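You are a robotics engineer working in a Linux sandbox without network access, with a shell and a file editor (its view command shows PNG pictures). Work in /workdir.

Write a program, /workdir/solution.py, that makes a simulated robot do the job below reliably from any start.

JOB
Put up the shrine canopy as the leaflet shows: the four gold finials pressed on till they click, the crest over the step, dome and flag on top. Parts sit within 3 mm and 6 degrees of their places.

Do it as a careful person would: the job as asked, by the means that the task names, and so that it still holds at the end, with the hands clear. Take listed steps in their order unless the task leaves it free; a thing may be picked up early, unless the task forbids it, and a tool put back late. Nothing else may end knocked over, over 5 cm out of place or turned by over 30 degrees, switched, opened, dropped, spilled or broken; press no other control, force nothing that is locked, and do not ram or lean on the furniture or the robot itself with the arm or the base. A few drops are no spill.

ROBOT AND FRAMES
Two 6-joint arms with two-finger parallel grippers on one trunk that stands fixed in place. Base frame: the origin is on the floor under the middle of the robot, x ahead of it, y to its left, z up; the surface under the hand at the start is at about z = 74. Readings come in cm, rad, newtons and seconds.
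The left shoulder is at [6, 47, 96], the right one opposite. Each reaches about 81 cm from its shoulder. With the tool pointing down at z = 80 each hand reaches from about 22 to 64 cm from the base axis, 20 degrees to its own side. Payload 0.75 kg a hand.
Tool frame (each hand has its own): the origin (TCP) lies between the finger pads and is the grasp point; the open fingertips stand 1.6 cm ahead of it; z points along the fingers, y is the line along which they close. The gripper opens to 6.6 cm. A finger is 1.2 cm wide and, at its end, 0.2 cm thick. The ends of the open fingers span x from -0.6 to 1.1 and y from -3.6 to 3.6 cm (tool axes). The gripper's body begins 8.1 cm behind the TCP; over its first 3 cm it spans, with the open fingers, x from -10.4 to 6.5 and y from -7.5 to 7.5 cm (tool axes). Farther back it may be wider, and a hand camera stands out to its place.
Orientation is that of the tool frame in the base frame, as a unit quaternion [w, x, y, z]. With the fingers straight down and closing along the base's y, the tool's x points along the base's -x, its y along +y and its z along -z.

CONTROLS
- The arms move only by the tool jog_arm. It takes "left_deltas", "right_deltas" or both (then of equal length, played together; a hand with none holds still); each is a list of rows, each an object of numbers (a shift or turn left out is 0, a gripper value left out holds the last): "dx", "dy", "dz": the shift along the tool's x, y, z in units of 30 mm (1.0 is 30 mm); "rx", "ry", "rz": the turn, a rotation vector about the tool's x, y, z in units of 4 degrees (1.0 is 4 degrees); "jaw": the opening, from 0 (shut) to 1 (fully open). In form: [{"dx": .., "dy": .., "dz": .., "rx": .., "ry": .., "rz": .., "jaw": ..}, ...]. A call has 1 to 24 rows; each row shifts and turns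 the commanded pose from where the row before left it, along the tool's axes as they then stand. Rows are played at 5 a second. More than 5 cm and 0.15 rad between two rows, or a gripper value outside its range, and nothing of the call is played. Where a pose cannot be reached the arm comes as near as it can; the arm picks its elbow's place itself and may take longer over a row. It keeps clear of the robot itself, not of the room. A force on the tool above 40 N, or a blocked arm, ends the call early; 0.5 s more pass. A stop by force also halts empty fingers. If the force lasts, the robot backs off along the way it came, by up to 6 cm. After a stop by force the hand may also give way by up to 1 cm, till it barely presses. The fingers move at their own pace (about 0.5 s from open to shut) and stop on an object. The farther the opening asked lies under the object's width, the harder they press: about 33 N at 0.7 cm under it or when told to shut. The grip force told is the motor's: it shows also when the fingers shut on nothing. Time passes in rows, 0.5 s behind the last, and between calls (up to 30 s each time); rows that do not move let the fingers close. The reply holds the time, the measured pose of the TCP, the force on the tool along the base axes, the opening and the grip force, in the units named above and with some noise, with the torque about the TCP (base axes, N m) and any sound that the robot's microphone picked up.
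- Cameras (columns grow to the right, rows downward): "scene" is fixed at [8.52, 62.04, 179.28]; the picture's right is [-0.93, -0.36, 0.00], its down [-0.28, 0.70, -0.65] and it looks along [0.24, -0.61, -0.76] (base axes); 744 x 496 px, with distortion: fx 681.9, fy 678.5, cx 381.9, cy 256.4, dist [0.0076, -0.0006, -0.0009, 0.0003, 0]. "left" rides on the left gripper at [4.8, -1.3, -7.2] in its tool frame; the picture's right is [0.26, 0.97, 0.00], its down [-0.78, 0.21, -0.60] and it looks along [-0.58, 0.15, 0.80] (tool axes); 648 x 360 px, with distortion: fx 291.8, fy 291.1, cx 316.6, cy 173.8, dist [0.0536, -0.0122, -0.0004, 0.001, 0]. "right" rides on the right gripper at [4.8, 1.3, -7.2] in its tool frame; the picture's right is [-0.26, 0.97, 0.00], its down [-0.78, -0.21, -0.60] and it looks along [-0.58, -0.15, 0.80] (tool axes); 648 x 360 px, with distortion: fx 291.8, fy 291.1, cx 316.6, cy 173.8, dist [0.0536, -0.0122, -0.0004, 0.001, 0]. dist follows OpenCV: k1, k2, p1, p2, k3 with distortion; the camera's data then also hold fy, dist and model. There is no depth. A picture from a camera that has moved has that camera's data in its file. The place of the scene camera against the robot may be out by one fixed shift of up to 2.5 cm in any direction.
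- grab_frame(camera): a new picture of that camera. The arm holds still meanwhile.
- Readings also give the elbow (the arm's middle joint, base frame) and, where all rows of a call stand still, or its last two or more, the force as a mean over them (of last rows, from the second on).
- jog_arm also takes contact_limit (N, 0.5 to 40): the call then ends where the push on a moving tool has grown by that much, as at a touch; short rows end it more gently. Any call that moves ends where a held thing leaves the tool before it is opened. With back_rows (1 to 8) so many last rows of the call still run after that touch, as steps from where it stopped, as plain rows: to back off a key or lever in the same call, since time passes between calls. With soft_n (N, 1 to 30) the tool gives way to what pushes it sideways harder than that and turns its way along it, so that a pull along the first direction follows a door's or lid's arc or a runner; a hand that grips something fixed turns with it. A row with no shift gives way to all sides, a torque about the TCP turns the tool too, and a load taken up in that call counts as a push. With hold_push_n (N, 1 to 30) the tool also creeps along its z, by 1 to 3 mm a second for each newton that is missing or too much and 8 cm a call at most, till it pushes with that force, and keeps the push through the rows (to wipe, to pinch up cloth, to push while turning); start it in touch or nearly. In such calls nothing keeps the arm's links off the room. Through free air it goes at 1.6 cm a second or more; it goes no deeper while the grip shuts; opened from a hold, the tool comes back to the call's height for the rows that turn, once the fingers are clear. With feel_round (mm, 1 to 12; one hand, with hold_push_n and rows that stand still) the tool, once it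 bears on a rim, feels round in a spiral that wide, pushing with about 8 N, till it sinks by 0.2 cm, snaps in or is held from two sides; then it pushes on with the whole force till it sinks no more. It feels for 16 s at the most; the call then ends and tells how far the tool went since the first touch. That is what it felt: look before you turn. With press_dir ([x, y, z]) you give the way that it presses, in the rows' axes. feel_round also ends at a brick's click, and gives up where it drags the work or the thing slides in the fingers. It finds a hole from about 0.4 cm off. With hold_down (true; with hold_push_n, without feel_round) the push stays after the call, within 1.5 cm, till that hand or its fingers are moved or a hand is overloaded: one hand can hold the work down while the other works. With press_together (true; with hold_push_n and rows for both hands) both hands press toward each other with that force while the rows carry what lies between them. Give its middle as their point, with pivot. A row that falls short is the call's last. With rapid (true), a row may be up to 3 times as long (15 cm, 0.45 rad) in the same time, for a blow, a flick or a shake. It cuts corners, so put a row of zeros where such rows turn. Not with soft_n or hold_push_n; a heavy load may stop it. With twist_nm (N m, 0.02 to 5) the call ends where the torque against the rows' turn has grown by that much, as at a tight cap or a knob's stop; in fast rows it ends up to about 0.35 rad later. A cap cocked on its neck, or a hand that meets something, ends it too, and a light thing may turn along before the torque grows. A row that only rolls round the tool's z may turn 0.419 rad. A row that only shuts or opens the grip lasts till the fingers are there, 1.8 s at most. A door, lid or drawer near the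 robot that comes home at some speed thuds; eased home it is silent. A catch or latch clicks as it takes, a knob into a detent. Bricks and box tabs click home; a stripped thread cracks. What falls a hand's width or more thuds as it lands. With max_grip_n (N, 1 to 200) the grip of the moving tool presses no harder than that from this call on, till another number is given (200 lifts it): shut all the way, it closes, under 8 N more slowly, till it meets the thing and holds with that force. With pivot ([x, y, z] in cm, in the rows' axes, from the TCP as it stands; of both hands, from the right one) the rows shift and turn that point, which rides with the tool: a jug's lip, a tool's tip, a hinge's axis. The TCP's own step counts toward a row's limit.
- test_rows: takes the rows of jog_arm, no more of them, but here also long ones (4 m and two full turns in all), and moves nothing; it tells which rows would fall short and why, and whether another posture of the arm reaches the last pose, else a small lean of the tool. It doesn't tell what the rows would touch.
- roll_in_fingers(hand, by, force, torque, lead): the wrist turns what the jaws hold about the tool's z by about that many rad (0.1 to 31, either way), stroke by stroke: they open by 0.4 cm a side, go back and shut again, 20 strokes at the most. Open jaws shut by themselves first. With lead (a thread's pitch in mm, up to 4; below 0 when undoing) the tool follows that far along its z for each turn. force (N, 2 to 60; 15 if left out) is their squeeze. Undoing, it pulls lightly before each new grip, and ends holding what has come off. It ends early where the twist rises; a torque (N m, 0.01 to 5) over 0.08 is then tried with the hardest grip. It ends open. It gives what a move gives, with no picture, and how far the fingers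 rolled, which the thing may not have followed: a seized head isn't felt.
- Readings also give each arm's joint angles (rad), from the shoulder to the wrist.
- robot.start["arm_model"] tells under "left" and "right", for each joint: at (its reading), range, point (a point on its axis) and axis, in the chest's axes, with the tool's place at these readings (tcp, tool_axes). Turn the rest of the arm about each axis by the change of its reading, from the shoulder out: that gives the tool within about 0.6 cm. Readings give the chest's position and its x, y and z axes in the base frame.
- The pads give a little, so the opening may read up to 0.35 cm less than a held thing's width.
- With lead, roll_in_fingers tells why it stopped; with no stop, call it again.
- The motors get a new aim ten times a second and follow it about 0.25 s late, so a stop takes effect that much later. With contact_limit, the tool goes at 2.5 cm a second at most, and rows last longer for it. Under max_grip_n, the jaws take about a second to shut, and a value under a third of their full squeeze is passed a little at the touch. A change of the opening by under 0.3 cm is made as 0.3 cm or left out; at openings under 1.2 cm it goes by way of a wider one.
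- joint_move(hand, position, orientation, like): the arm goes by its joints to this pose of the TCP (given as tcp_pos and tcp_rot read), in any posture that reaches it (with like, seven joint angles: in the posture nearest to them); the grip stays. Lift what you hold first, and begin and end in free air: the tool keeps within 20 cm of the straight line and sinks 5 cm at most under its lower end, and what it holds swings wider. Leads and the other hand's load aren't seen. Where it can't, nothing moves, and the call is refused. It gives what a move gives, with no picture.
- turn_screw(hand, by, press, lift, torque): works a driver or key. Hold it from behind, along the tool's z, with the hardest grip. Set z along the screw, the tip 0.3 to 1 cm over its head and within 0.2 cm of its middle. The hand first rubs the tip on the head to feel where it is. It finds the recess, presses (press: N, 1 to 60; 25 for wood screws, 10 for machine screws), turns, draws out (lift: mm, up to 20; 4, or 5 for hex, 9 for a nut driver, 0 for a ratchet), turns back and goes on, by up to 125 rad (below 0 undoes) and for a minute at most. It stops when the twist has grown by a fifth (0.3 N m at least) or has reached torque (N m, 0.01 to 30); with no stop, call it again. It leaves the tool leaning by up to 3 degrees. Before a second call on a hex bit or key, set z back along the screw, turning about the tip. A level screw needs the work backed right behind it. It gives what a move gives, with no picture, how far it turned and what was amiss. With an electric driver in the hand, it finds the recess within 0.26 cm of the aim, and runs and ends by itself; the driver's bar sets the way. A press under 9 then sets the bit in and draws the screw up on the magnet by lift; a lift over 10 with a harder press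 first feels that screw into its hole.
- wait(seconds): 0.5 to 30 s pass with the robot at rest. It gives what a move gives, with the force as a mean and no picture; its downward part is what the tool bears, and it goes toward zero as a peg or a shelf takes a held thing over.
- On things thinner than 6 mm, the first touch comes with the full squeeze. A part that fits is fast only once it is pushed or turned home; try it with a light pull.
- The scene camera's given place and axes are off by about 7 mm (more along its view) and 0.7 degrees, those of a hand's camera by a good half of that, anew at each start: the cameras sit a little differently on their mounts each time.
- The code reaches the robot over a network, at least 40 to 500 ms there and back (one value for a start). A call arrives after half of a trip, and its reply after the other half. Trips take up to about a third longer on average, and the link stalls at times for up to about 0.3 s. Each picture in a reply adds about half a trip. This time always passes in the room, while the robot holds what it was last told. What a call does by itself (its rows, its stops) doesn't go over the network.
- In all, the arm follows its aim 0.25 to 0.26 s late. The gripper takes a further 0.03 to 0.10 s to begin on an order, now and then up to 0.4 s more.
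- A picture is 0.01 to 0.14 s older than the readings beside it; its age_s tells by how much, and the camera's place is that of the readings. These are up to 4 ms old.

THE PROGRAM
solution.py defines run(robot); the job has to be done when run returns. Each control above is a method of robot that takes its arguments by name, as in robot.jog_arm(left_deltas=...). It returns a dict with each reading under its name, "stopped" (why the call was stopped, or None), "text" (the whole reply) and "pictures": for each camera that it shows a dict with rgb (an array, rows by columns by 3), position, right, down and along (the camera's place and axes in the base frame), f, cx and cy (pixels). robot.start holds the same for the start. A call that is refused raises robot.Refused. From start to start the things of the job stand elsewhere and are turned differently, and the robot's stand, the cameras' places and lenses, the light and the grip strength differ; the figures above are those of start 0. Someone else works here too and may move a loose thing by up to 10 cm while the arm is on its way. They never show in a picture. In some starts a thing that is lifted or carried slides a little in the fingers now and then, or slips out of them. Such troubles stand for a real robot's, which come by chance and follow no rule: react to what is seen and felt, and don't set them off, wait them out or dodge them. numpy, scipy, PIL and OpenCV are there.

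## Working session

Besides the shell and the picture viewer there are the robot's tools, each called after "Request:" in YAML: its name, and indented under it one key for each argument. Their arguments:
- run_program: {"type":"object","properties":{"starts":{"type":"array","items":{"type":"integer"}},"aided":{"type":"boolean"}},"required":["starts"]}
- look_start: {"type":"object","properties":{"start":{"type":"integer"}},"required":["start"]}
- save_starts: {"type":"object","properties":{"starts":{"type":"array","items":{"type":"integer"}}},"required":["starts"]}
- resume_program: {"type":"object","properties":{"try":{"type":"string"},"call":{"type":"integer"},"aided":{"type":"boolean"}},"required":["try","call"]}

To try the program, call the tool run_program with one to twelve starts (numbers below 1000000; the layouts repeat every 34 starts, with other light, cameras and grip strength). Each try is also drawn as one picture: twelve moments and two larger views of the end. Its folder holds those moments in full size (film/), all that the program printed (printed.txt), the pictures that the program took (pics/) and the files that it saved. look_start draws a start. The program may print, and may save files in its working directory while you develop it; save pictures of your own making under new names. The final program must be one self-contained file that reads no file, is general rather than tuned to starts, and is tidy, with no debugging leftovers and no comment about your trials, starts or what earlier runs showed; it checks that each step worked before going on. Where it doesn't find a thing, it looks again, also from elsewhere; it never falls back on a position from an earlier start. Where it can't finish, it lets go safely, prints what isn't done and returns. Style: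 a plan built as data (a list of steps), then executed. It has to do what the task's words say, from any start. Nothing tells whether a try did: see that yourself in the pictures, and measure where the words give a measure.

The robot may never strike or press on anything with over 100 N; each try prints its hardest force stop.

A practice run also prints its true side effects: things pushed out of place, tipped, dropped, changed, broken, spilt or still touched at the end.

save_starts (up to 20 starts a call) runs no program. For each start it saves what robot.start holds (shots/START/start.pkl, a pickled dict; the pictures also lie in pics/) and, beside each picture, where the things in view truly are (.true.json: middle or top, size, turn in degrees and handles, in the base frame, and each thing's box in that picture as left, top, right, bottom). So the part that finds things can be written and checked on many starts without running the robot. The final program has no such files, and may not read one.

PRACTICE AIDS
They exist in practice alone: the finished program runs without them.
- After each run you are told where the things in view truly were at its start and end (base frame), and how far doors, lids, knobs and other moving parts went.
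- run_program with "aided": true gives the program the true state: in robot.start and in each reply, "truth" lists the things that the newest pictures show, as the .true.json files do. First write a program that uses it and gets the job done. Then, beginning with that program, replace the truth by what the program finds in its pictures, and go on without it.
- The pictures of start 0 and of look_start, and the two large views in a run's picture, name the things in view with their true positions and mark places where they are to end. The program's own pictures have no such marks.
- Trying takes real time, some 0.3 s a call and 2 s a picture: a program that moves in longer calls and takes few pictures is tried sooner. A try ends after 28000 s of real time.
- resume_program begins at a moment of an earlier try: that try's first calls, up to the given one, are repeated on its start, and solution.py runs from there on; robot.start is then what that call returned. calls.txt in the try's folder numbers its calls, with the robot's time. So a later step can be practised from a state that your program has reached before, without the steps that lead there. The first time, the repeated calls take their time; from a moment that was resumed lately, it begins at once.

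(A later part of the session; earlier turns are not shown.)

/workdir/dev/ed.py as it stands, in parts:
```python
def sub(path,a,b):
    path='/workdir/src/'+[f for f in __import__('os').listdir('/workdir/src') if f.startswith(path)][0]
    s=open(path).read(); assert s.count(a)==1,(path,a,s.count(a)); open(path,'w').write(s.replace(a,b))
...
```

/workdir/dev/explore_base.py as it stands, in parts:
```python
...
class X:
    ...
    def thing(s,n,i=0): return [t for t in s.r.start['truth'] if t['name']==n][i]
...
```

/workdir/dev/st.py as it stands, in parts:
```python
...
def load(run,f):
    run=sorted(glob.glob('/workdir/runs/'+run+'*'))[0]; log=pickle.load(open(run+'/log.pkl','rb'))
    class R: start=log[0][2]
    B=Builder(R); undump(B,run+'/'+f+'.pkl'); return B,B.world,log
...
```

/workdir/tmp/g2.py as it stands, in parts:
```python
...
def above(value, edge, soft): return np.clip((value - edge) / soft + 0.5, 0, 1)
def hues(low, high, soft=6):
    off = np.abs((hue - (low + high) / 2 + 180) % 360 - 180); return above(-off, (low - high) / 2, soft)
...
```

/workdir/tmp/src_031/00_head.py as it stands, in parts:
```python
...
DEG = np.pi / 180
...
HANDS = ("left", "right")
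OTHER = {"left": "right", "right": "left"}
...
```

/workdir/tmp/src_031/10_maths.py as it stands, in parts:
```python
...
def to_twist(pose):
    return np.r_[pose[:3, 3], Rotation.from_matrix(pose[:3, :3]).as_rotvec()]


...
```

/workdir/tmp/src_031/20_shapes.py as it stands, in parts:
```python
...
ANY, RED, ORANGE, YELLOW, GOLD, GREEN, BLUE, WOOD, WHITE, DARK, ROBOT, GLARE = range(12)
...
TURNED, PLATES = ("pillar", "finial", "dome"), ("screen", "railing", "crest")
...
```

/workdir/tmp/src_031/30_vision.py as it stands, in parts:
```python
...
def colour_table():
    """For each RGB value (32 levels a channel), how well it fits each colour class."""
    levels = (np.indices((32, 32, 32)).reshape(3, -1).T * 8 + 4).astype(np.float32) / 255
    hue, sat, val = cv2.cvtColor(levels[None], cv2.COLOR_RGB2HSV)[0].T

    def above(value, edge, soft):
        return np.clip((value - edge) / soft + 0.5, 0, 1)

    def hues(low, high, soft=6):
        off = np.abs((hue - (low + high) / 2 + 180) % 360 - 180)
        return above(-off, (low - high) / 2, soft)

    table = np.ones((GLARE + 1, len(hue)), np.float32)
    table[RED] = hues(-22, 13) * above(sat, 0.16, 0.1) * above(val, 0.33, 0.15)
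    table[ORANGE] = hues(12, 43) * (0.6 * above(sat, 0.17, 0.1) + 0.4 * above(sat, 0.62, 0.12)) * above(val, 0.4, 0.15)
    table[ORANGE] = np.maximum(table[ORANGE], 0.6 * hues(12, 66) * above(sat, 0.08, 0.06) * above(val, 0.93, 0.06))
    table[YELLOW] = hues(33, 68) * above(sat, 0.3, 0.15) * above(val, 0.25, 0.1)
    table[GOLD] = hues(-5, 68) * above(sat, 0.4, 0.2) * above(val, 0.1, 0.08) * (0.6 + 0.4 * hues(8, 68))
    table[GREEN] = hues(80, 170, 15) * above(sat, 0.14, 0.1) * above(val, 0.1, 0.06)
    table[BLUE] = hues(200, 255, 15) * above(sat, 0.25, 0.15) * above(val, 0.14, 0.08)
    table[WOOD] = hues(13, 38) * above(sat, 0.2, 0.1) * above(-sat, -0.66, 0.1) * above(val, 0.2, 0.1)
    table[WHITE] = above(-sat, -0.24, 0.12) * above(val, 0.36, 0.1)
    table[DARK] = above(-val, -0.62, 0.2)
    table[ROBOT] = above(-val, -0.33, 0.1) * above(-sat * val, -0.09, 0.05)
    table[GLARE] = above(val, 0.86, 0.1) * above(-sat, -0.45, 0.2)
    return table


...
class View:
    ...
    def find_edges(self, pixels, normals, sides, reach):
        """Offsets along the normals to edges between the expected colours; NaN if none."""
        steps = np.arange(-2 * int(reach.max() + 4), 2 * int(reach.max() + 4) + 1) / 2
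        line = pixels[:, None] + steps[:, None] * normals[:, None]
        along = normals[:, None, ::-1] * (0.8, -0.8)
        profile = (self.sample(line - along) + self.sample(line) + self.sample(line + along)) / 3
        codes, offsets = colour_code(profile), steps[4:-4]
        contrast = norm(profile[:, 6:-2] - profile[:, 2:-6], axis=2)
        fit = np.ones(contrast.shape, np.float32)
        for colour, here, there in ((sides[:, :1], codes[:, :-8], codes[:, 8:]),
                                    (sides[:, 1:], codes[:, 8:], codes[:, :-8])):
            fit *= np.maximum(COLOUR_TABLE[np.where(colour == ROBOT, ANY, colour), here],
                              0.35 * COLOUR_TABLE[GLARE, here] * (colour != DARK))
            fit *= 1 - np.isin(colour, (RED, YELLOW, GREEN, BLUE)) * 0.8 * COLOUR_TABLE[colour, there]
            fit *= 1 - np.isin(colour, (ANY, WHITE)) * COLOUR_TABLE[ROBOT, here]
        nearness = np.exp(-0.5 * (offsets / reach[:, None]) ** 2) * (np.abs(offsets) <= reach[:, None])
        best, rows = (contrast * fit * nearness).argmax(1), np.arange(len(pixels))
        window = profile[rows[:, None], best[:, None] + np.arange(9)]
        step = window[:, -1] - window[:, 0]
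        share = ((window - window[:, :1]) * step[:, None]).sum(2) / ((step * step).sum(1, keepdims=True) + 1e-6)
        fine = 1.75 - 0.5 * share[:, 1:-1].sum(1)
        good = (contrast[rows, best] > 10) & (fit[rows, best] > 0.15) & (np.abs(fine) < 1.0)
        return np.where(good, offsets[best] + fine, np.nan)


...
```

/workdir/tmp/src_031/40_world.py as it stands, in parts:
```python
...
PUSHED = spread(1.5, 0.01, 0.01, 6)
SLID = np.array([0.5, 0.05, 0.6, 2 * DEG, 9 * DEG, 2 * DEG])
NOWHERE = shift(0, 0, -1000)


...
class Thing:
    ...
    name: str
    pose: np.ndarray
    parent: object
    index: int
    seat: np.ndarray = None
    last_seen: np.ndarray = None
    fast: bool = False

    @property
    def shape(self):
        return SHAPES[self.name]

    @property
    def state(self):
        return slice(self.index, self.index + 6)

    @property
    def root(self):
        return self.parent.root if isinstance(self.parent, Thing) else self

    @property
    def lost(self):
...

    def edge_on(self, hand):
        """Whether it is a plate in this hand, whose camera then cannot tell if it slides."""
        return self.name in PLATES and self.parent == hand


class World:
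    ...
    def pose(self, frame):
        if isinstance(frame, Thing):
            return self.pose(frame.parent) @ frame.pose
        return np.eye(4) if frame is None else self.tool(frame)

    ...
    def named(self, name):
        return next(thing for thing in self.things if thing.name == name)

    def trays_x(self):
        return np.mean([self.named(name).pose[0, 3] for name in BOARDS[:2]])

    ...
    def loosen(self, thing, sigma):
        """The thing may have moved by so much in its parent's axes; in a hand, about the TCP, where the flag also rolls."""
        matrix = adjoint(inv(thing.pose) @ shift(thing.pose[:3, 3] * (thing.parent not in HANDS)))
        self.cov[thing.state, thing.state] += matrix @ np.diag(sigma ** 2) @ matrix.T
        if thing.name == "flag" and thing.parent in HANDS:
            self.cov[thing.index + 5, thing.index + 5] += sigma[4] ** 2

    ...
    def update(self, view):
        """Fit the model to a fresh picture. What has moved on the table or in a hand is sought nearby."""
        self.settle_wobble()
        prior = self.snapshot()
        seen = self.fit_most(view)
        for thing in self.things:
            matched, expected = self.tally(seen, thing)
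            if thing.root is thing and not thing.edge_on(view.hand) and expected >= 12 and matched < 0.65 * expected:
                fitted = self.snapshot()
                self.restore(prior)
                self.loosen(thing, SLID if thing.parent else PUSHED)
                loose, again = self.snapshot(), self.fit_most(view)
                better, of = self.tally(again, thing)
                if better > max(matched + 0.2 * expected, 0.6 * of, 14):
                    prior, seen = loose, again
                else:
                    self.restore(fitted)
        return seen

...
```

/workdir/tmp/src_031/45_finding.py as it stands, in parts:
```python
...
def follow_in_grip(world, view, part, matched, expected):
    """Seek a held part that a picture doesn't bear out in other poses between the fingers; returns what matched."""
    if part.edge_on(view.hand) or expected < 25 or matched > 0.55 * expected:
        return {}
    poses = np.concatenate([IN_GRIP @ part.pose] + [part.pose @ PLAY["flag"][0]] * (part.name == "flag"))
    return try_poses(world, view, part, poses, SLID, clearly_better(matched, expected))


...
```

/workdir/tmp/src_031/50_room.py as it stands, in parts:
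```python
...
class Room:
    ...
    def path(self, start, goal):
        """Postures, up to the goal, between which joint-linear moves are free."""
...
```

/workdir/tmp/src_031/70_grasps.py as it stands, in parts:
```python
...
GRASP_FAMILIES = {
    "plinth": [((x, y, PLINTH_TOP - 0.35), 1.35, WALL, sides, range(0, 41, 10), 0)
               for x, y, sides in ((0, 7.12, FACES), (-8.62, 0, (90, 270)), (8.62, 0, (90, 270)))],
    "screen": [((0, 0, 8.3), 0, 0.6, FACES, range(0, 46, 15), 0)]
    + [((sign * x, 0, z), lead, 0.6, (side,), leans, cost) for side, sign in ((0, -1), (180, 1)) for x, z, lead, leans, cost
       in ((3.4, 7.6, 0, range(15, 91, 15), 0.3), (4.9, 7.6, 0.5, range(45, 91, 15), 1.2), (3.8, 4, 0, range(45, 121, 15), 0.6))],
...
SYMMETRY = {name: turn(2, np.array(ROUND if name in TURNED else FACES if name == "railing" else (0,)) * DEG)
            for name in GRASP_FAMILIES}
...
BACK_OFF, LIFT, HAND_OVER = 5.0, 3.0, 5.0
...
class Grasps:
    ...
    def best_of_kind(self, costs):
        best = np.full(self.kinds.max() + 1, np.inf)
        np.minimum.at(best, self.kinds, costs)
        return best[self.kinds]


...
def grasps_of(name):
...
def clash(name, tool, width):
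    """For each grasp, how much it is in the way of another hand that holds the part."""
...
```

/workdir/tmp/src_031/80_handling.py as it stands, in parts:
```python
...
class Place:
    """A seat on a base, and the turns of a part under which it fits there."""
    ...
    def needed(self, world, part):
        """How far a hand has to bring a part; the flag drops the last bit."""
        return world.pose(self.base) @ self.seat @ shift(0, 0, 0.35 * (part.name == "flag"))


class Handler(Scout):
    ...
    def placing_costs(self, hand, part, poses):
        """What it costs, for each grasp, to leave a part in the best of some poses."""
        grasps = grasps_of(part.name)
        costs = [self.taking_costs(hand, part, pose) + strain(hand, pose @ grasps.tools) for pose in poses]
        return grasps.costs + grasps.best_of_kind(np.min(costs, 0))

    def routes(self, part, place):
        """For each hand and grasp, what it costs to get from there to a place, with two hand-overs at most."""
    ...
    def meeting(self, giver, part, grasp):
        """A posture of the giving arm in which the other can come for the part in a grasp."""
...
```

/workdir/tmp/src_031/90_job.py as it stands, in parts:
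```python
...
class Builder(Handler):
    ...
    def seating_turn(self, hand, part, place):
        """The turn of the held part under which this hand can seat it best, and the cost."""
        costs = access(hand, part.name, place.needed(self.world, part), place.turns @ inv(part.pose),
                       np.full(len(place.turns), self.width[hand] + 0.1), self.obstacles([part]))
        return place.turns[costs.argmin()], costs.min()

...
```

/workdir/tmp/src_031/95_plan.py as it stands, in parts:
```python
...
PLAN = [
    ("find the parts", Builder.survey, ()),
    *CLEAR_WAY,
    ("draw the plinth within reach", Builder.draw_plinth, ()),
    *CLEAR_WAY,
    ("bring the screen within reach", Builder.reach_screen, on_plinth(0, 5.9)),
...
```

View /workdir/tmp/m1.png

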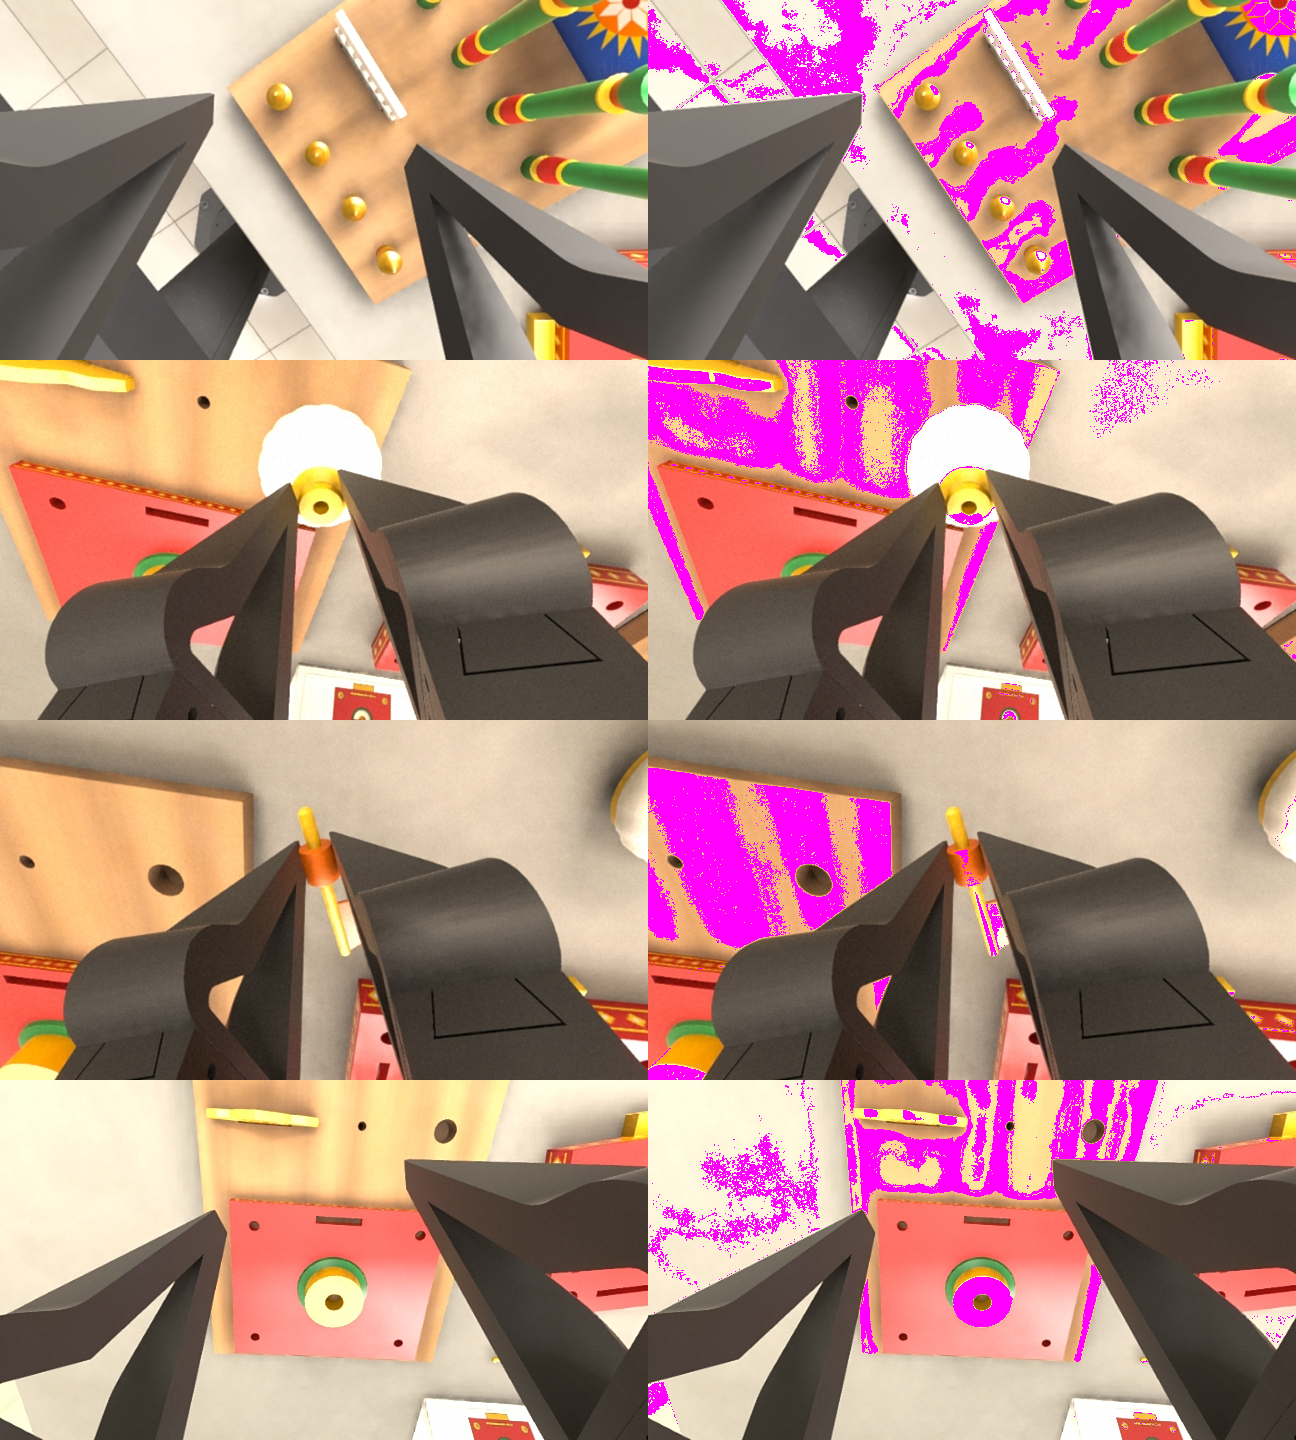

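```bash
cd /workdir && cat dev/st.py dev/ed.py; cat src/70_grasps.py; sed -n 1,40p src/20_shapes.py
```

```text
"""load(run, file) -> a Builder in the state of a dump"""
import sys; sys.path.insert(0,'/workdir/dev')
from off import *
import lib
def load(run,f):
    run=sorted(glob.glob('/workdir/runs/'+run+'*'))[0]; log=pickle.load(open(run+'/log.pkl','rb'))
    class R: start=log[0][2]
    B=Builder(R); undump(B,run+'/'+f+'.pkl'); return B,B.world,log
def truth_at(log,call,name):
    for n,k,rep in log[call::-1]:
        T=[t for t in rep.get('truth') or [] if name in t['name']]
        if T: return [(t['centre'],t['tilt'],t['yaw']) for t in T]
def sub(path,a,b):
    path='/workdir/src/'+[f for f in __import__('os').listdir('/workdir/src') if f.startswith(path)][0]
    s=open(path).read(); assert s.count(a)==1,(path,a,s.count(a)); open(path,'w').write(s.replace(a,b))
def between(path,a,z,b):
    """replace from the start of text a up to (not including) text z"""
    path='/workdir/src/'+[f for f in __import__('os').listdir('/workdir/src') if f.startswith(path)][0]
    s=open(path).read(); assert s.count(a)==1,(path,a,s.count(a)); i=s.index(a); j=s.index(z,i+1) if z else len(s); open(path,'w').write(s[:i]+b+s[j:])
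# ---------------------------------------------------------------- grasps

ROUND, FACES = range(0, 360, 15), (0, 180)
# Two widths leave little room for the fingers: the wall between a slot and the plinth's edge, and the flag's collar.
WALL, COLLAR = 1.76, 1.3
# Point between the pads, its lead over the TCP, width, sides, leans from the part's axis, cost.
GRASP_FAMILIES = {
    "plinth": [((x, y, PLINTH_TOP - 0.35), 1.35, WALL, sides, range(0, 41, 10), 0)
               for x, y, sides in ((0, 7.12, FACES), (-8.62, 0, (90, 270)), (8.62, 0, (90, 270)))],
    "screen": [((0, 0, 8.3), 0, 0.6, FACES, range(0, 46, 15), 0)]
    + [((sign * x, 0, z), lead, 0.6, (side,), leans, cost) for side, sign in ((0, -1), (180, 1)) for x, z, lead, leans, cost
       in ((3.4, 7.6, 0, range(15, 91, 15), 0.3), (4.9, 7.6, 0.5, range(45, 91, 15), 1.2), (3.8, 4, 0, range(45, 121, 15), 0.6))],
    "railing": [((0, 0, 2.6), 0.3, 0.6, FACES, range(0, 61, 15), 0)]
    + [((x, 0, 3.25), 1.1, 0.6, FACES, (0, 8, 16), 1.0) for x in (-3, -1.5, 0, 1.5, 3)]
    + [((x, 0, 2.6), 0.3, 0.6, (side,), range(0, 106, 15), 0.6) for side, x in ((0, -2.8), (180, 2.8))],
    "crest": [((0, 0, 1.9), 0.4, 0.6, FACES, range(0, 61, 15), 0)]
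    + [((x, 0, 1.2), 0.8, 0.6, (side,), range(30, 121, 15), 1.0) for side, x in ((0, -2.5), (180, 2.5))],
    "pillar": [((0, 0, 11.8), 0, 2.2, ROUND, range(0, 91, 15), 0.6), ((0, 0, 6.9), 0, 1.7, ROUND, range(45, 121, 15), 0),
               ((0, 0, 0.6), 0.3, 2.2, ROUND, range(90, 151, 30), 1.5)],
    "roof": [((0, 0, 2.6), 0.9, 5.2, ROUND, range(0, 46, 15), 0)],
    "finial": [((0, 0, 1.35), 0.7, 2.1, ROUND, range(0, 121, 15), 0)],
    "dome": [((0, 0, 4.75), 1.25, 1.8, ROUND, range(0, 31, 15), 0), ((0, 0, 1.6), 0.4, 5.4, ROUND, range(0, 166, 15), 6.0),
             ((0, 0, -0.65), 1.2, 1.6, ROUND, range(105, 181, 15), 0)],
    "flag": [((0, 0, 0.65), 1.15, COLLAR, ROUND, range(0, 136, 15), 0), ((0, 0, 4.4), 0.5, 0.5, FACES, range(0, 91, 15), 1.0),
             ((0, 0, 0.35), 1.4, COLLAR, ROUND, (45, 55, 65, 75), 0.8), ((0, 0, 0.65), 1.3, COLLAR, ROUND, (80, 90, 100), 0.8),
             ((0, 0, 0.95), 1.4, COLLAR, ROUND, (105, 115, 125, 135), 0.8)],
}
SYMMETRY = {name: turn(2, np.array(ROUND if name in TURNED else FACES if name == "railing" else (0,)) * DEG)
            for name in GRASP_FAMILIES}
# How deep each part goes into its seat.
DEPTH = {"plinth": 0, "screen": 1.4, "railing": 1.4, "pillar": 1.4, "roof": 2.0,
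         "finial": 1.0, "crest": 1.0, "dome": 1.2, "flag": 1.4}
BACK_OFF, LIFT, HAND_OVER = 5.0, 3.0, 5.0


def opening(width):
    return min(FULL_GAP, width + {WALL: 0.5, COLLAR: 0.8}.get(width, 1.5))


@dataclass
class Grasps:
    """Poses of the tool in a part's frame; those of one kind differ by a symmetry of the part."""
    tools: np.ndarray
    widths: np.ndarray
    costs: np.ndarray
    kinds: np.ndarray

    def best_of_kind(self, costs):
        best = np.full(self.kinds.max() + 1, np.inf)
        np.minimum.at(best, self.kinds, costs)
        return best[self.kinds]


@cache
def grasps_of(name):
    found, kinds, part = [], {}, Scene([(SHAPES[name], np.eye(4))], hulls=True)
    for point, lead, width, sides, leans, cost in GRASP_FAMILIES[name]:
        for side, lean, roll in product(sides, leans, FACES):
            if lean == 0 and roll:
                continue
            tool = shift(point) @ turn(2, side * DEG) @ turn(1, -lean * DEG) @ DOWN @ turn(2, roll * DEG) @ shift(0, 0, -lead)
            balls = carried(hand_balls(opening(width)), tool @ shift(0, 0, [0, -1.5, -3]))
            if width == WALL or part.room(balls).min() > 0.1:
                kind = (point[0] * (-1 if side else 1), point[2], lean, roll) if len(SYMMETRY[name]) > 1 else len(found)
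                found.append((tool, width, cost, kinds.setdefault(kind, len(kinds))))
    return Grasps(*map(np.array, zip(*found)))


# The finger tips on a finial's shoulder, either side of its knob.
KNOB = 1.5
ON_SHOULDER = np.array([shift(0, 0, 2.05) @ turn(2, side * DEG) @ turn(1, -lean * DEG) @ DOWN @ turn(2, roll * DEG) @ shift(0, 0, -1.6)
                        for side, lean, roll in product(ROUND, (0, 8, 16, 24, 32), FACES)])


def access(hand, name, pose, tools, widths, obstacles):
    """How awkward it is to take a part from a pose, or to leave it there, with each grasp."""
    at = pose @ tools
    joints, cost = solve(hand, at)
    others = [solve(hand, near, joints) for near in (at @ shift(0, 0, -BACK_OFF), shift(0, 0, DEPTH[name] + LIFT) @ at)]
    for posture, apart in others:
        cost += np.where((apart < 1.1) & (posture[:, 4] * joints[:, 4] > 0.03), 0, np.inf)
    cost += 1.2 * lean_of(at @ DOWN) ** 2
    for width in np.unique(widths):
        mine = np.nonzero((widths == width) & np.isfinite(cost))[0]
        room = Room(hand, obstacles, (width, opening(width)))
        for postures, ample in ((joints, 1.0), (others[0][0], 1.5), (others[1][0], 1.2), ((joints + others[0][0]) / 2, 1.2)):
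            if len(mine):
                lack = np.maximum(0, ample - room.at(postures[mine], 1.5))
                cost[mine] += np.where(lack < 1.12, 1.2 * lack ** 2 + 25 * np.maximum(0, lack - 0.9), np.inf)
                mine = mine[lack < 1.12]
    return cost


def leanings(part):
    """How a part may be leant as it is taken, and what that costs: a plate has play in its slot."""
    leans = (0, 4.5, -4.5) if part.name in ("screen", "railing") and part.parent is not None else (0,)
    return [(shift(0, 0, -0.7) @ turn(0, lean * DEG) @ shift(0, 0, 0.7), abs(lean) / 3) for lean in leans]


def clash(name, tool, width):
    """For each grasp, how much it is in the way of another hand that holds the part."""
    grasps, half = grasps_of(name), opening(width) / 2
    angle = np.arccos(np.clip(grasps.tools[:, :3, 2] @ tool[:3, 2], -1, 1))
    cost = np.where(angle > 50 * DEG, 0.5 * np.maximum(0, 2.2 - angle) ** 2, np.inf)
    hand = [(FINGERS[0], shift(0, half, 0)), (FINGERS[1], shift(0, -half, 0)), (PALM, np.eye(4)),
            (FINGERS[0], shift(0, width / 2, 0)), (FINGERS[1], shift(0, -width / 2, 0))]
    scene = Scene([(shape, tool @ pose) for shape, pose in hand])
    for other in np.unique(grasps.widths):
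        mine = np.nonzero((grasps.widths == other) & np.isfinite(cost))[0]
        if len(mine):
            balls = hand_balls((other, opening(other)))
            free = scene.room(carried(balls + np.outer(np.clip(-0.1 * balls[:, 2], 0, 0.8), (0, 0, 0, 1)), grasps.tools[mine]))
            cost[mine] += np.where(free > 0.6, np.maximum(0, 2.2 - free) ** 2, np.inf)
    return cost


@cache
def clash_of(name, index):
    grasps = grasps_of(name)
    return grasps.best_of_kind(clash(name, grasps.tools[index], grasps.widths[index]))


def with_hand_over(name, values):
    """What it costs to seat a part from each grasp if it may pass to the other hand once more."""
    grasps, better = grasps_of(name), dict(values)
    for hand in HANDS:
        theirs = values[OTHER[hand]]
        firsts = np.unique(grasps.kinds, return_index=True)[1]
        for index in firsts[theirs[firsts] < 2 * HAND_OVER + theirs.min()]:
            better[hand] = np.minimum(better[hand], theirs[index] + HAND_OVER + clash_of(name, index))
    return better


# ---------------------------------------------------------------- shapes of the things

ANY, RED, ORANGE, YELLOW, GOLD, GREEN, BLUE, WOOD, WHITE, DARK, ROBOT, GLARE = range(12)
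SIDES = 20


@dataclass
class Piece:
    """A convex piece between two polygons.

    Its kind tells which edges show: all ("flat"), rims and outline ("round"), only the
    upper polygon ("print", which has no bulk) or none ("blank").
    """
    lower: np.ndarray
    upper: np.ndarray
    colour: int
    kind: str = "flat"

    def hull(self):
        """The two polygons, with a cone widened to a cylinder."""
        if self.kind != "round":
            return self.lower, self.upper
        radius = max(self.lower[0, 0], self.upper[0, 0])
        return ring(radius, self.lower[0, 2]), ring(radius, self.upper[0, 2])


def ring(radius, z, x=0.0, y=0.0):
    angle = np.arange(SIDES) * 2 * np.pi / SIDES
    return np.c_[x + 1.005 * radius * np.cos(angle), y + 1.005 * radius * np.sin(angle), np.full(SIDES, z)]


def square(x0, x1, y0, y1, z):
    return np.array([(x0, y0, z), (x1, y0, z), (x1, y1, z), (x0, y1, z)], float)


def box(x0, x1, y0, y1, z0, z1, colour, kind="flat"):
    return [Piece(square(x0, x1, y0, y1, z0), square(x0, x1, y0, y1, z1), colour, kind)]


def lathe(start, *steps):
```

```bash
cd /workdir && cat > tmp/g5.py <<'E'
import sys; sys.path.insert(0,'/workdir/dev')
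from st import *
for f in ('state_25','trouble_857','trouble_952','trouble_1031','trouble_1123','trouble_1208'):
    B,W,log=load('031_start2',f); c=W.named('crest'); G=grasps_of('crest')
    step=[a for t,_,a in PLAN if t=='crest'][0]; place=Place(W.named('roof'),step[2],SYMMETRY['crest'])
    R=B.routes(c,place)
    print(f,c.parent if c.parent in HANDS else '',B.setbacks)
    if c.parent in HANDS:
        tool=inv(c.pose); k=norm(G.tools-tool,axis=(1,2)).argmin()
        print('  grasp',k,tool[:3,3],tool[:3,2],'off',to_twist(inv(G.tools[k])@tool)*(1,1,1,57,57,57),'cost',B.seating_turn(c.parent,c,place)[1],'route',R[c.parent][k])
    d={h:B.placing_costs(h,c,[place.needed(W,c)]) for h in HANDS}
    for h in HANDS: print('  ',h,[(int(k),round(d[h][k],1)) for k in np.argsort(d[h])[:9]])
print([(k,t[:3,3].round(1).tolist(),t[:3,2].round(2).tolist()) for k,t in enumerate(G.tools)])
E
grep -n "==" runs/031_start2/log.txt | tail -5; python3 tmp/g5.py
```

```text
222: 692 == press the front left finial home t 964.0 cpu 158
223: 692 == crest t 964.0 cpu 158
407:1293 == dome t 1785.8 cpu 254
427:1361 == flag t 1887.0 cpu 262
451:1441 == look the shrine over t 1995.5 cpu 277
state_25  Counter()
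   left [(1, np.float64(0.3)), (2, np.float64(0.6)), (3, np.float64(0.7)), (4, np.float64(0.9)), (0, np.float64(0.9)), (9, np.float64(1.2)), (5, np.float64(1.7)), (6, np.float64(1.8)), (18, np.float64(5.4))]
   right [(10, np.float64(0.3)), (11, np.float64(0.6)), (12, np.float64(0.7)), (13, np.float64(0.9)), (9, np.float64(1.0)), (0, np.float64(1.4)), (14, np.float64(1.6)), (15, np.float64(1.9)), (32, np.float64(6.4))]
trouble_857 right Counter({'right': 2})
  grasp 10 [-0.47 -0.63  1.6 ] [-0.33  0.1  -0.94] off [-0.37  0.63  0.81  6.   -4.52 -0.76] cost inf route 2.3429437856707174
   left [(1, np.float64(0.3)), (2, np.float64(0.6)), (3, np.float64(0.7)), (4, np.float64(0.9)), (0, np.float64(0.9)), (9, np.float64(1.3)), (5, np.float64(1.7)), (6, np.float64(1.9)), (18, np.float64(5.4))]
   right [(10, np.float64(0.3)), (11, np.float64(0.6)), (12, np.float64(0.7)), (13, np.float64(0.9)), (9, np.float64(1.0)), (0, np.float64(1.3)), (14, np.float64(1.5)), (15, np.float64(1.9)), (32, np.float64(6.5))]
trouble_952 left Counter({'left': 3})
  grasp 44 [3.17 0.16 0.91] [-0.85  0.04  0.53] off [-0.08 -0.16  0.07  2.19 -1.98  4.93] cost inf route 7.573256057171385
   left [(1, np.float64(0.3)), (2, np.float64(0.6)), (3, np.float64(0.7)), (4, np.float64(0.9)), (0, np.float64(0.9)), (9, np.float64(1.2)), (5, np.float64(1.7)), (6, np.float64(1.9)), (18, np.float64(5.4))]
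   right [(10, np.float64(0.3)), (11, np.float64(0.6)), (12, np.float64(0.7)), (13, np.float64(0.9)), (9, np.float64(1.1)), (0, np.float64(1.4)), (14, np.float64(1.5)), (15, np.float64(1.9)), (32, np.float64(6.4))]
trouble_1031 right Counter({'right': 3})
  grasp 31 [-3.02  0.06  0.83] [ 0.85 -0.01  0.52] off [-0.06 -0.06  0.16 -0.33  1.26 -0.12] cost inf route 7.573292587985463
   left [(1, np.float64(0.3)), (2, np.float64(0.6)), (3, np.float64(0.7)), (4, np.float64(0.9)), (0, np.float64(0.9)), (9, np.float64(1.2)), (5, np.float64(1.7)), (6, np.float64(1.8)), (18, np.float64(5.4))]
   right [(10, np.float64(0.3)), (11, np.float64(0.6)), (12, np.float64(0.7)), (13, np.float64(0.9)), (9, np.float64(1.0)), (0, np.float64(1.4)), (14, np.float64(1.5)), (15, np.float64(1.9)), (32, np.float64(6.4))]
trouble_1123 left Counter({'left': 3})
  grasp 44 [ 3.09 -0.05  0.84] [-0.88  0.01  0.48] off [0.01 0.05 0.11 0.36 1.17 0.16] cost inf route 7.573477272536142
   left [(1, np.float64(0.3)), (2, np.float64(0.6)), (3, np.float64(0.7)), (4, np.float64(0.9)), (0, np.float64(0.9)), (9, np.float64(1.2)), (5, np.float64(1.7)), (6, np.float64(1.8)), (18, np.float64(5.3))]
   right [(10, np.float64(0.3)), (11, np.float64(0.6)), (12, np.float64(0.7)), (13, np.float64(0.9)), (9, np.float64(1.0)), (0, np.float64(1.4)), (14, np.float64(1.5)), (15, np.float64(1.9)), (32, np.float64(6.4))]
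trouble_1208 right Counter({'right': 3})
  grasp 31 [-3.25 -0.01  0.98] [ 0.87 -0.    0.5 ] off [ 0.18  0.01  0.04 -0.   -0.05  0.1 ] cost inf route 7.572816681044328
   left [(1, np.float64(0.3)), (2, np.float64(0.6)), (3, np.float64(0.7)), (4, np.float64(0.9)), (0, np.float64(0.9)), (9, np.float64(1.2)), (5, np.float64(1.7)), (6, np.float64(1.8)), (18, np.float64(5.3))]
   right [(10, np.float64(0.3)), (11, np.float64(0.6)), (12, np.float64(0.7)), (13, np.float64(0.9)), (9, np.float64(1.0)), (0, np.float64(1.4)), (14, np.float64(1.5)), (15, np.float64(1.9)), (32, np.float64(6.4))]
[(0, [0.0, 0.0, 2.3], [0.0, 0.0, -1.0]), (1, [-0.1, 0.0, 2.3], [0.26, 0.0, -0.97]), (2, [-0.1, 0.0, 2.3], [0.26, 0.0, -0.97]), (3, [-0.2, 0.0, 2.2], [0.5, 0.0, -0.87]), (4, [-0.2, 0.0, 2.2], [0.5, 0.0, -0.87]), (5, [-0.3, 0.0, 2.2], [0.71, 0.0, -0.71]), (6, [-0.3, 0.0, 2.2], [0.71, 0.0, -0.71]), (7, [-0.3, 0.0, 2.1], [0.87, 0.0, -0.5]), (8, [-0.3, 0.0, 2.1], [0.87, 0.0, -0.5]), (9, [0.0, 0.0, 2.3], [0.0, 0.0, -1.0]), (10, [0.1, -0.0, 2.3], [-0.26, 0.0, -0.97]), (11, [0.1, -0.0, 2.3], [-0.26, 0.0, -0.97]), (12, [0.2, -0.0, 2.2], [-0.5, 0.0, -0.87]), (13, [0.2, -0.0, 2.2], [-0.5, 0.0, -0.87]), (14, [0.3, -0.0, 2.2], [-0.71, 0.0, -0.71]), (15, [0.3, -0.0, 2.2], [-0.71, 0.0, -0.71]), (16, [0.3, -0.0, 2.1], [-0.87, 0.0, -0.5]), (17, [0.3, -0.0, 2.1], [-0.87, 0.0, -0.5]), (18, [-2.9, 0.0, 1.9], [0.5, 0.0, -0.87]), (19, [-2.9, 0.0, 1.9], [0.5, 0.0, -0.87]), (20, [-3.1, 0.0, 1.8], [0.71, 0.0, -0.71]), (21, [-3.1, 0.0, 1.8], [0.71, 0.0, -0.71]), (22, [-3.2, 0.0, 1.6], [0.87, 0.0, -0.5]), (23, [-3.2, 0.0, 1.6], [0.87, 0.0, -0.5]), (24, [-3.3, 0.0, 1.4], [0.97, 0.0, -0.26]), (25, [-3.3, 0.0, 1.4], [0.97, 0.0, -0.26]), (26, [-3.3, 0.0, 1.2], [1.0, 0.0, -0.0]), (27, [-3.3, 0.0, 1.2], [1.0, 0.0, -0.0]), (28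, [-3.3, 0.0, 1.0], [0.97, 0.0, 0.26]), (29, [-3.3, 0.0, 1.0], [0.97, 0.0, 0.26]), (30, [-3.2, 0.0, 0.8], [0.87, 0.0, 0.5]), (31, [-3.2, 0.0, 0.8], [0.87, 0.0, 0.5]), (32, [2.9, -0.0, 1.9], [-0.5, 0.0, -0.87]), (33, [2.9, -0.0, 1.9], [-0.5, 0.0, -0.87]), (34, [3.1, -0.0, 1.8], [-0.71, 0.0, -0.71]), (35, [3.1, -0.0, 1.8], [-0.71, 0.0, -0.71]), (36, [3.2, -0.0, 1.6], [-0.87, 0.0, -0.5]), (37, [3.2, -0.0, 1.6], [-0.87, 0.0, -0.5]), (38, [3.3, -0.0, 1.4], [-0.97, 0.0, -0.26]), (39, [3.3, -0.0, 1.4], [-0.97, 0.0, -0.26]), (40, [3.3, -0.0, 1.2], [-1.0, 0.0, -0.0]), (41, [3.3, -0.0, 1.2], [-1.0, 0.0, -0.0]), (42, [3.3, -0.0, 1.0], [-0.97, 0.0, 0.26]), (43, [3.3, -0.0, 1.0], [-0.97, 0.0, 0.26]), (44, [3.2, -0.0, 0.8], [-0.87, 0.0, 0.5]), (45, [3.2, -0.0, 0.8], [-0.87, 0.0, 0.5])]
```

```bash
cd /workdir && cat > tmp/g6.py <<'E'
import sys; sys.path.insert(0,'/workdir/dev')
from st import *
for f in ('trouble_952','trouble_1031'):
    B,W,log=load('031_start2',f); c=W.named('crest'); G=grasps_of('crest'); giver=c.parent; taker=OTHER[giver]
    step=[a for t,_,a in PLAN if t=='crest'][0]; place=Place(W.named('roof'),step[2],SYMMETRY['crest'])
    R=B.routes(c,place); cl=clash('crest',inv(c.pose),B.width[giver]+.1); costs=HAND_OVER+R[taker]+cl
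    print(f,giver,W.trays_x(),W.named('plinth').pose[:3,3])
    for k in np.argsort(costs)[:12]:
        t=time.time(); ok=[B.meeting(giver,c,G.tools[k]) is not None for _ in range(3)]
        print('  ',k,G.tools[k][:3,2].round(2),G.tools[k][:3,0].round(1),'route %.1f clash %.1f'%(R[taker][k],cl[k]),ok,'%.1f s'%(time.time()-t))
E
python3 tmp/g6.py
```

```text
trouble_952 left 52.89973951197368 [41.9   0.27 73.97]
   30 [0.87 0.   0.5 ] [ 0.5  0.  -0.9] route 10.6 clash 0.0 [True, True, True] 0.2 s
   31 [0.87 0.   0.5 ] [-0.5  0.   0.9] route 10.6 clash 0.0 [True, True, True] 0.3 s
   28 [0.97 0.   0.26] [ 0.3  0.  -1. ] route 10.9 clash 0.0 [True, True, True] 0.3 s
   29 [0.97 0.   0.26] [-0.3  0.   1. ] route 10.9 clash 0.0 [True, True, True] 0.3 s
   26 [ 1.  0. -0.] [-0.  0. -1.] route 11.3 clash 0.0 [True, True, True] 0.3 s
   27 [ 1.  0. -0.] [0. 0. 1.] route 11.4 clash 0.0 [True, True, True] 0.2 s
   24 [ 0.97  0.   -0.26] [-0.3  0.  -1. ] route 11.7 clash 0.0 [True, True, True] 0.4 s
   25 [ 0.97  0.   -0.26] [0.3 0.  1. ] route 11.7 clash 0.0 [True, True, True] 0.2 s
   22 [ 0.87  0.   -0.5 ] [-0.5  0.  -0.9] route 12.6 clash 0.0 [True, True, True] 0.3 s
   23 [ 0.87  0.   -0.5 ] [0.5 0.  0.9] route 12.6 clash 0.0 [True, True, True] 0.2 s
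   19 [ 0.5   0.   -0.87] [0.9 0.  0.5] route 12.6 clash 0.0 [True, True, True] 0.2 s
   18 [ 0.5   0.   -0.87] [-0.9  0.  -0.5] route 12.6 clash 0.0 [True, True, True] 0.2 s
trouble_1031 right 52.89898012855804 [41.88  0.26 73.97]
   44 [-0.87  0.    0.5 ] [-0.5  0.  -0.9] route 10.6 clash 0.0 [True, True, True] 0.2 s
   45 [-0.87  0.    0.5 ] [ 0.5 -0.   0.9] route 10.6 clash 0.0 [True, True, True] 0.3 s
   42 [-0.97  0.    0.26] [-0.3  0.  -1. ] route 11.0 clash 0.0 [True, True, True] 0.2 s
   43 [-0.97  0.    0.26] [ 0.3 -0.   1. ] route 11.0 clash 0.0 [True, True, True] 0.3 s
   40 [-1.  0. -0.] [ 0. -0. -1.] route 11.5 clash 0.0 [True, True, True] 0.2 s
   41 [-1.  0. -0.] [-0. -0.  1.] route 11.5 clash 0.0 [True, True, True] 0.3 s
   38 [-0.97  0.   -0.26] [ 0.3 -0.  -1. ] route 11.8 clash 0.0 [True, True, True] 0.4 s
   39 [-0.97  0.   -0.26] [-0.3 -0.   1. ] route 11.9 clash 0.0 [True, False, True] 0.4 s
   35 [-0.71  0.   -0.71] [-0.7 -0.   0.7] route 12.6 clash 0.0 [True, True, True] 0.3 s
   34 [-0.71  0.   -0.71] [ 0.7 -0.  -0.7] route 12.6 clash 0.0 [True, True, True] 0.3 s
   32 [-0.5   0.   -0.87] [ 0.9 -0.  -0.5] route 12.6 clash 0.0 [True, True, True] 0.3 s
   33 [-0.5   0.   -0.87] [-0.9 -0.   0.5] route 12.6 clash 0.0 [True, True, True] 0.4 s
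```

```bash
cd /workdir && cat > tmp/e1.py <<'E'
import sys; sys.path.insert(0,'/workdir/dev')
from ed import *
sub('20','ANY, RED, ORANGE, YELLOW, GOLD, GREEN, BLUE, WOOD, WHITE, DARK, ROBOT, GLARE = range(12)','ANY, RED, ORANGE, YELLOW, GOLD, GREEN, BLUE, WOOD, WHITE, DARK, ROBOT, SHINY, GLARE = range(13)')
sub('30','''    table[GOLD] =''','''    table[SHINY] = np.maximum(table[YELLOW], hues(22, 68) * above(sat, 0.06, 0.05) * above(val, 0.95, 0.05))
    table[GOLD] =''')
sub('30','''        fit = np.ones(contrast.shape, np.float32)
''','''        fit = np.ones(contrast.shape, np.float32)
        # Yellow paint shines cream in the light, but so does wood.
        sides = np.where((sides == YELLOW) & (sides[:, ::-1] != WOOD), SHINY, sides)
''')
sub('30','np.isin(colour, (RED, YELLOW, GREEN, BLUE))','np.isin(colour, (RED, YELLOW, SHINY, GREEN, BLUE))')
sub('40','''SLID = np.array([0.5, 0.05, 0.6, 2 * DEG, 9 * DEG, 2 * DEG])
''','''SLID = np.array([0.5, 0.05, 0.6, 2 * DEG, 9 * DEG, 2 * DEG])
SLID_FLAT = SLID * (1, 0.3, 1, 0.15, 1, 0.15)
''')
sub('40','''    def edge_on(self, hand):''','''    @property
    def slide(self):
        """How far it may have moved unnoticed: on the table, or in the fingers, which keep a plate flat."""
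        return PUSHED if self.parent is None else SLID_FLAT if self.name in PLATES else SLID

    def edge_on(self, hand):''')
sub('40','self.loosen(thing, SLID if thing.parent else PUSHED)','self.loosen(thing, thing.slide)')
sub('45','poses, SLID, clearly_better','poses, part.slide, clearly_better')
sub('70','''for side, x in ((0, -2.5), (180, 2.5))]''','''for side, x in ((0, -3.0), (180, 3.0))]''')
sub('70','''def clash(name, tool, width):
    """For each grasp, how much it is in the way of another hand that holds the part."""''','''def clash(name, tool, width, least=0.5):
    """For each grasp, how much it is in the way of another hand that holds the part."""''')
sub('70','np.where(free > 0.6, np.maximum(0, 2.2 - free) ** 2, np.inf)','np.where(free > least, np.maximum(0, 2.2 - free) ** 2, np.inf)')
sub('70','clash(name, grasps.tools[index], grasps.widths[index]))','clash(name, grasps.tools[index], grasps.widths[index], 0.8))')
E
python3 tmp/e1.py; grep -n "root is thing" src/40_world.py; bash dev/build.sh; cat > tmp/g7.py <<'E'
import sys; sys.path.insert(0,'/workdir/dev')
from off import *
for n in GRASP_FAMILIES:
    if n=='plinth': continue
    G=grasps_of(n); firsts=np.unique(G.kinds,return_index=True)[1]
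    r={l:np.array([G.best_of_kind(clash(n,G.tools[i],G.widths[i],l))[firsts] for i in firsts]) for l in (.6,.8)}
    print(n,len(firsts),{l:(int(np.isfinite(m).sum()),int(np.isfinite(m).any(1).sum())) for l,m in r.items()})
    if n=='crest': print(r[.8][[0,1,3,10,12]].round(1))
E
python3 tmp/g7.py
```

```text
226:            if thing.root is thing and not thing.edge_on(view.hand) and expected >= 12 and matched < 0.65 * expected:
screen 78 {0.6: (2786, 78), 0.8: (2670, 78)}
railing 49 {0.6: (496, 42), 0.8: (437, 37)}
crest 46 {0.6: (866, 46), 0.8: (694, 44)}
[[inf inf inf inf inf inf inf inf inf inf inf inf inf inf inf inf inf inf inf inf inf inf inf inf 1.5 1.6 1.2 1.2 0.9 0.9 1.  1.  inf inf inf inf inf inf inf inf 1.5 1.5 1.2 1.2 1.2 1.2]
 [inf inf inf inf inf inf inf inf inf inf inf inf inf inf inf inf inf inf inf inf inf inf inf inf inf inf 1.8 1.9 1.5 1.5 1.1 1.1 inf inf inf inf inf 1.8 1.5 1.5 1.2 1.2 1.1 1.1 1.3 1.3]
 [inf inf inf inf inf inf inf inf inf inf inf inf inf inf inf inf inf inf inf inf inf inf inf inf inf inf inf inf inf inf inf inf inf inf inf 2.2 2.1 1.9 1.6 1.6 1.5 1.5 1.7 1.7 1.8 1.8]
 [inf inf inf inf inf inf inf inf inf inf inf inf inf inf inf inf inf inf inf inf inf inf inf 1.8 1.5 1.5 1.2 1.2 1.1 1.1 1.3 1.3 inf inf inf inf inf inf inf inf 1.8 1.9 1.5 1.5 1.1 1.1]
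 [inf inf inf inf inf inf inf inf inf inf inf inf inf inf inf inf inf inf inf inf inf 2.2 2.1 1.9 1.6 1.6 1.5 1.5 1.7 1.7 1.8 1.8 inf inf inf inf inf inf inf inf inf inf inf inf inf inf]]
pillar 31 {0.6: (504, 31), 0.8: (486, 31)}
roof 168 {0.6: (0, 0), 0.8: (0, 0)}
finial 17 {0.6: (0, 0), 0.8: (0, 0)}
dome 30 {0.6: (321, 30), 0.8: (279, 30)}
flag 766 {0.6: (20912, 596), 0.8: (19484, 580)}
```

```bash
cd /workdir && awk '/== flag/,0' runs/031_start25/log.txt | cut -c1-220
```

```text
 822 == flag t 921.4 cpu 189
 822 flag right 387 cost 6.4 55.0 [ 0.3  -1.11  1.15]
 834       close 5.0 0 [ 0.12  0.07 -0.04] [3.2, 0.7, 3.4]
 834       close 2.0 0 [0.11 0.09 2.96] [3.2, 0.7, 3.4]
 835       close 2.0 1 [0.01 0.21 0.06] [-5.7, -2.9, 6.4]
 836       close 2.0 2 [ 0.04 -0.   -0.03] [-5.1, -4.0, 4.5]
 837       close 0 0 [0.09 0.01 1.88] [-5.1, -4.0, 4.5]
 838       close 0 1 [0.02 0.05 0.34] [-16.7, 6.5, 27.3]
 839 TEXT jog_arm stopped in row 2 (right hand): the force on the tool passed its limit at 47 N (the readings are from after the stop); the commanded pose is now the measured one
 839 !! TROUBLE stopped in row 2 (right hand): the force on the tool passed its limit at 47 N (the readings are from after the stop); the commanded pose is now the measured one | fit bring fetch take pick reach_for close
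 840 flag right 386 cost 6.7 55.0 [ 0.3  -1.11  1.15]
 848       close 5.0 0 [-0.11 -0.03 -0.1 ] [1.7, 3.0, 4.4]
 848       close 2.0 0 [-0.13 -0.02  2.9 ] [1.7, 3.0, 4.4]
 849       close 2.0 1 [ 0.07 -0.12  0.03] [-3.1, -1.3, 5.2]
 850       close 2.0 2 [ 0.06 -0.11 -0.06] [-4.4, -3.1, 3.3]
 851       close 0 0 [ 0.08 -0.14  1.91] [-4.4, -3.1, 3.3]
 852       close 0 1 [ 0.04 -0.08  0.05] [-5.3, -2.3, 6.2]
 865    tip [-0.29  0.19  3.18] rot [ 0.01  0.5  -1.42] [-0.3, -0.6, 2.4] 42/61 41/50 3/6 60/69 [([37.5, -18.1, 104.0], 1)]
 868    tip [-0.11  0.02  1.23] rot [-0.43  0.22 -0.4 ] [-1.2, 2.3, 4.9] 39/54 39/46 41/52 57/72 [([37.4, -18.3, 102.1], 1)]
 874    tip [-0.05  0.06 -0.44] rot [-0.85 -0.31 -1.99] [-1.0, 2.0, 7.3] 32/45 33/40 55/62 36/52 [([37.4, -18.3, 100.4], 1)]
 877    tip [-0.06  0.07 -0.98] rot [0.74 0.68 0.38] [0.8, 5.6, 6.4] 28/38 30/37 43/65 35/49 [([37.5, -18.1, 99.9], 1)]
 880    tip [-0.03  0.04 -0.98] rot [0.4  0.3  0.84] [-4.1, -8.7, 5.4] 30/42 32/38 36/58 37/50 [([37.6, -18.1, 99.9], 0)]
 883    tip [-0.04  0.06 -0.99] rot [0.61 0.36 0.21] [-4.3, -7.1, 7.3] 28/41 33/40 40/60 38/48 [([37.6, -18.1, 99.9], 1)]
 886    tip [-0.04  0.06 -0.99] rot [ 0.56  0.58 -0.1 ] [-2.8, -5.0, 11.9] 27/43 31/39 44/60 40/50 [([37.6, -18.1, 99.9], 1)]
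 891    seated [ 0.01 -0.05 -0.    0.05  0.38  6.36] 60/67 43/48 [([37.6, -18.2, 99.5], 0)]
 900    confirm flag [True, True]
 900 !! TROUBLE the flag does not sit in its place | fit bring seat
 900 flag right 317 cost 1.1 0.0 [0.  0.  4.9]
 905       close 5.0 0 [ 0.12 -0.11 -0.06] [-9.4, -9.1, -7.8]
 905       close 2.0 0 [ 0.11 -0.1   2.94] [-9.4, -9.1, -7.8]
 906       close 2.0 1 [-0.03  0.07  0.09] [10.7, 11.6, 4.8]
 907       close 0 0 [-0.    0.05  2.08] [10.7, 11.6, 4.8]
 908       close 0 1 [-0.05 -0.01 -0.02] [5.5, 6.1, 4.4]
 920    tip [-0.04 -0.07  2.95] rot [-0.01  0.55  0.15] [7.1, 6.9, 3.5] 28/35 43/56 49/65 62/74 [([37.3, -18.2, 103.8], 1)]
 923    tip [-0.01  0.05  1.12] rot [0.29 0.22 0.23] [5.7, 4.5, 5.9] 30/39 56/66 59/70 60/72 [([37.4, -18.2, 102.0], 1)]
 928    tip [-0.02  0.04 -0.49] rot [0.51 0.19 0.32] [10.0, 8.1, 3.0] 28/34 52/62 53/60 59/72 [([37.4, -18.2, 100.4], 1)]
 931    tip [-0.08 -0.01 -1.37] rot [0.04 0.03 0.26] [1.5, 1.2, 4.6] 30/37 40/48 52/63 55/72 [([37.4, -18.1, 99.5], 1)]
 936    seated [-0.04 -0.01  0.01 -0.44  0.46  0.8 ] 48/52 59/80 [([37.4, -18.2, 99.4], 0)]
 945    confirm flag [True, True]
 945 == look the shrine over t 1060.4 cpu 216
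 957    final crest [ 0.04  0.02 -0.01 -0.17  0.02 -0.45]
 957    final flag [-0.05 -0.   -0.01 -0.36  0.28  0.82]
 959 END t 1087.9 cpu 218
```

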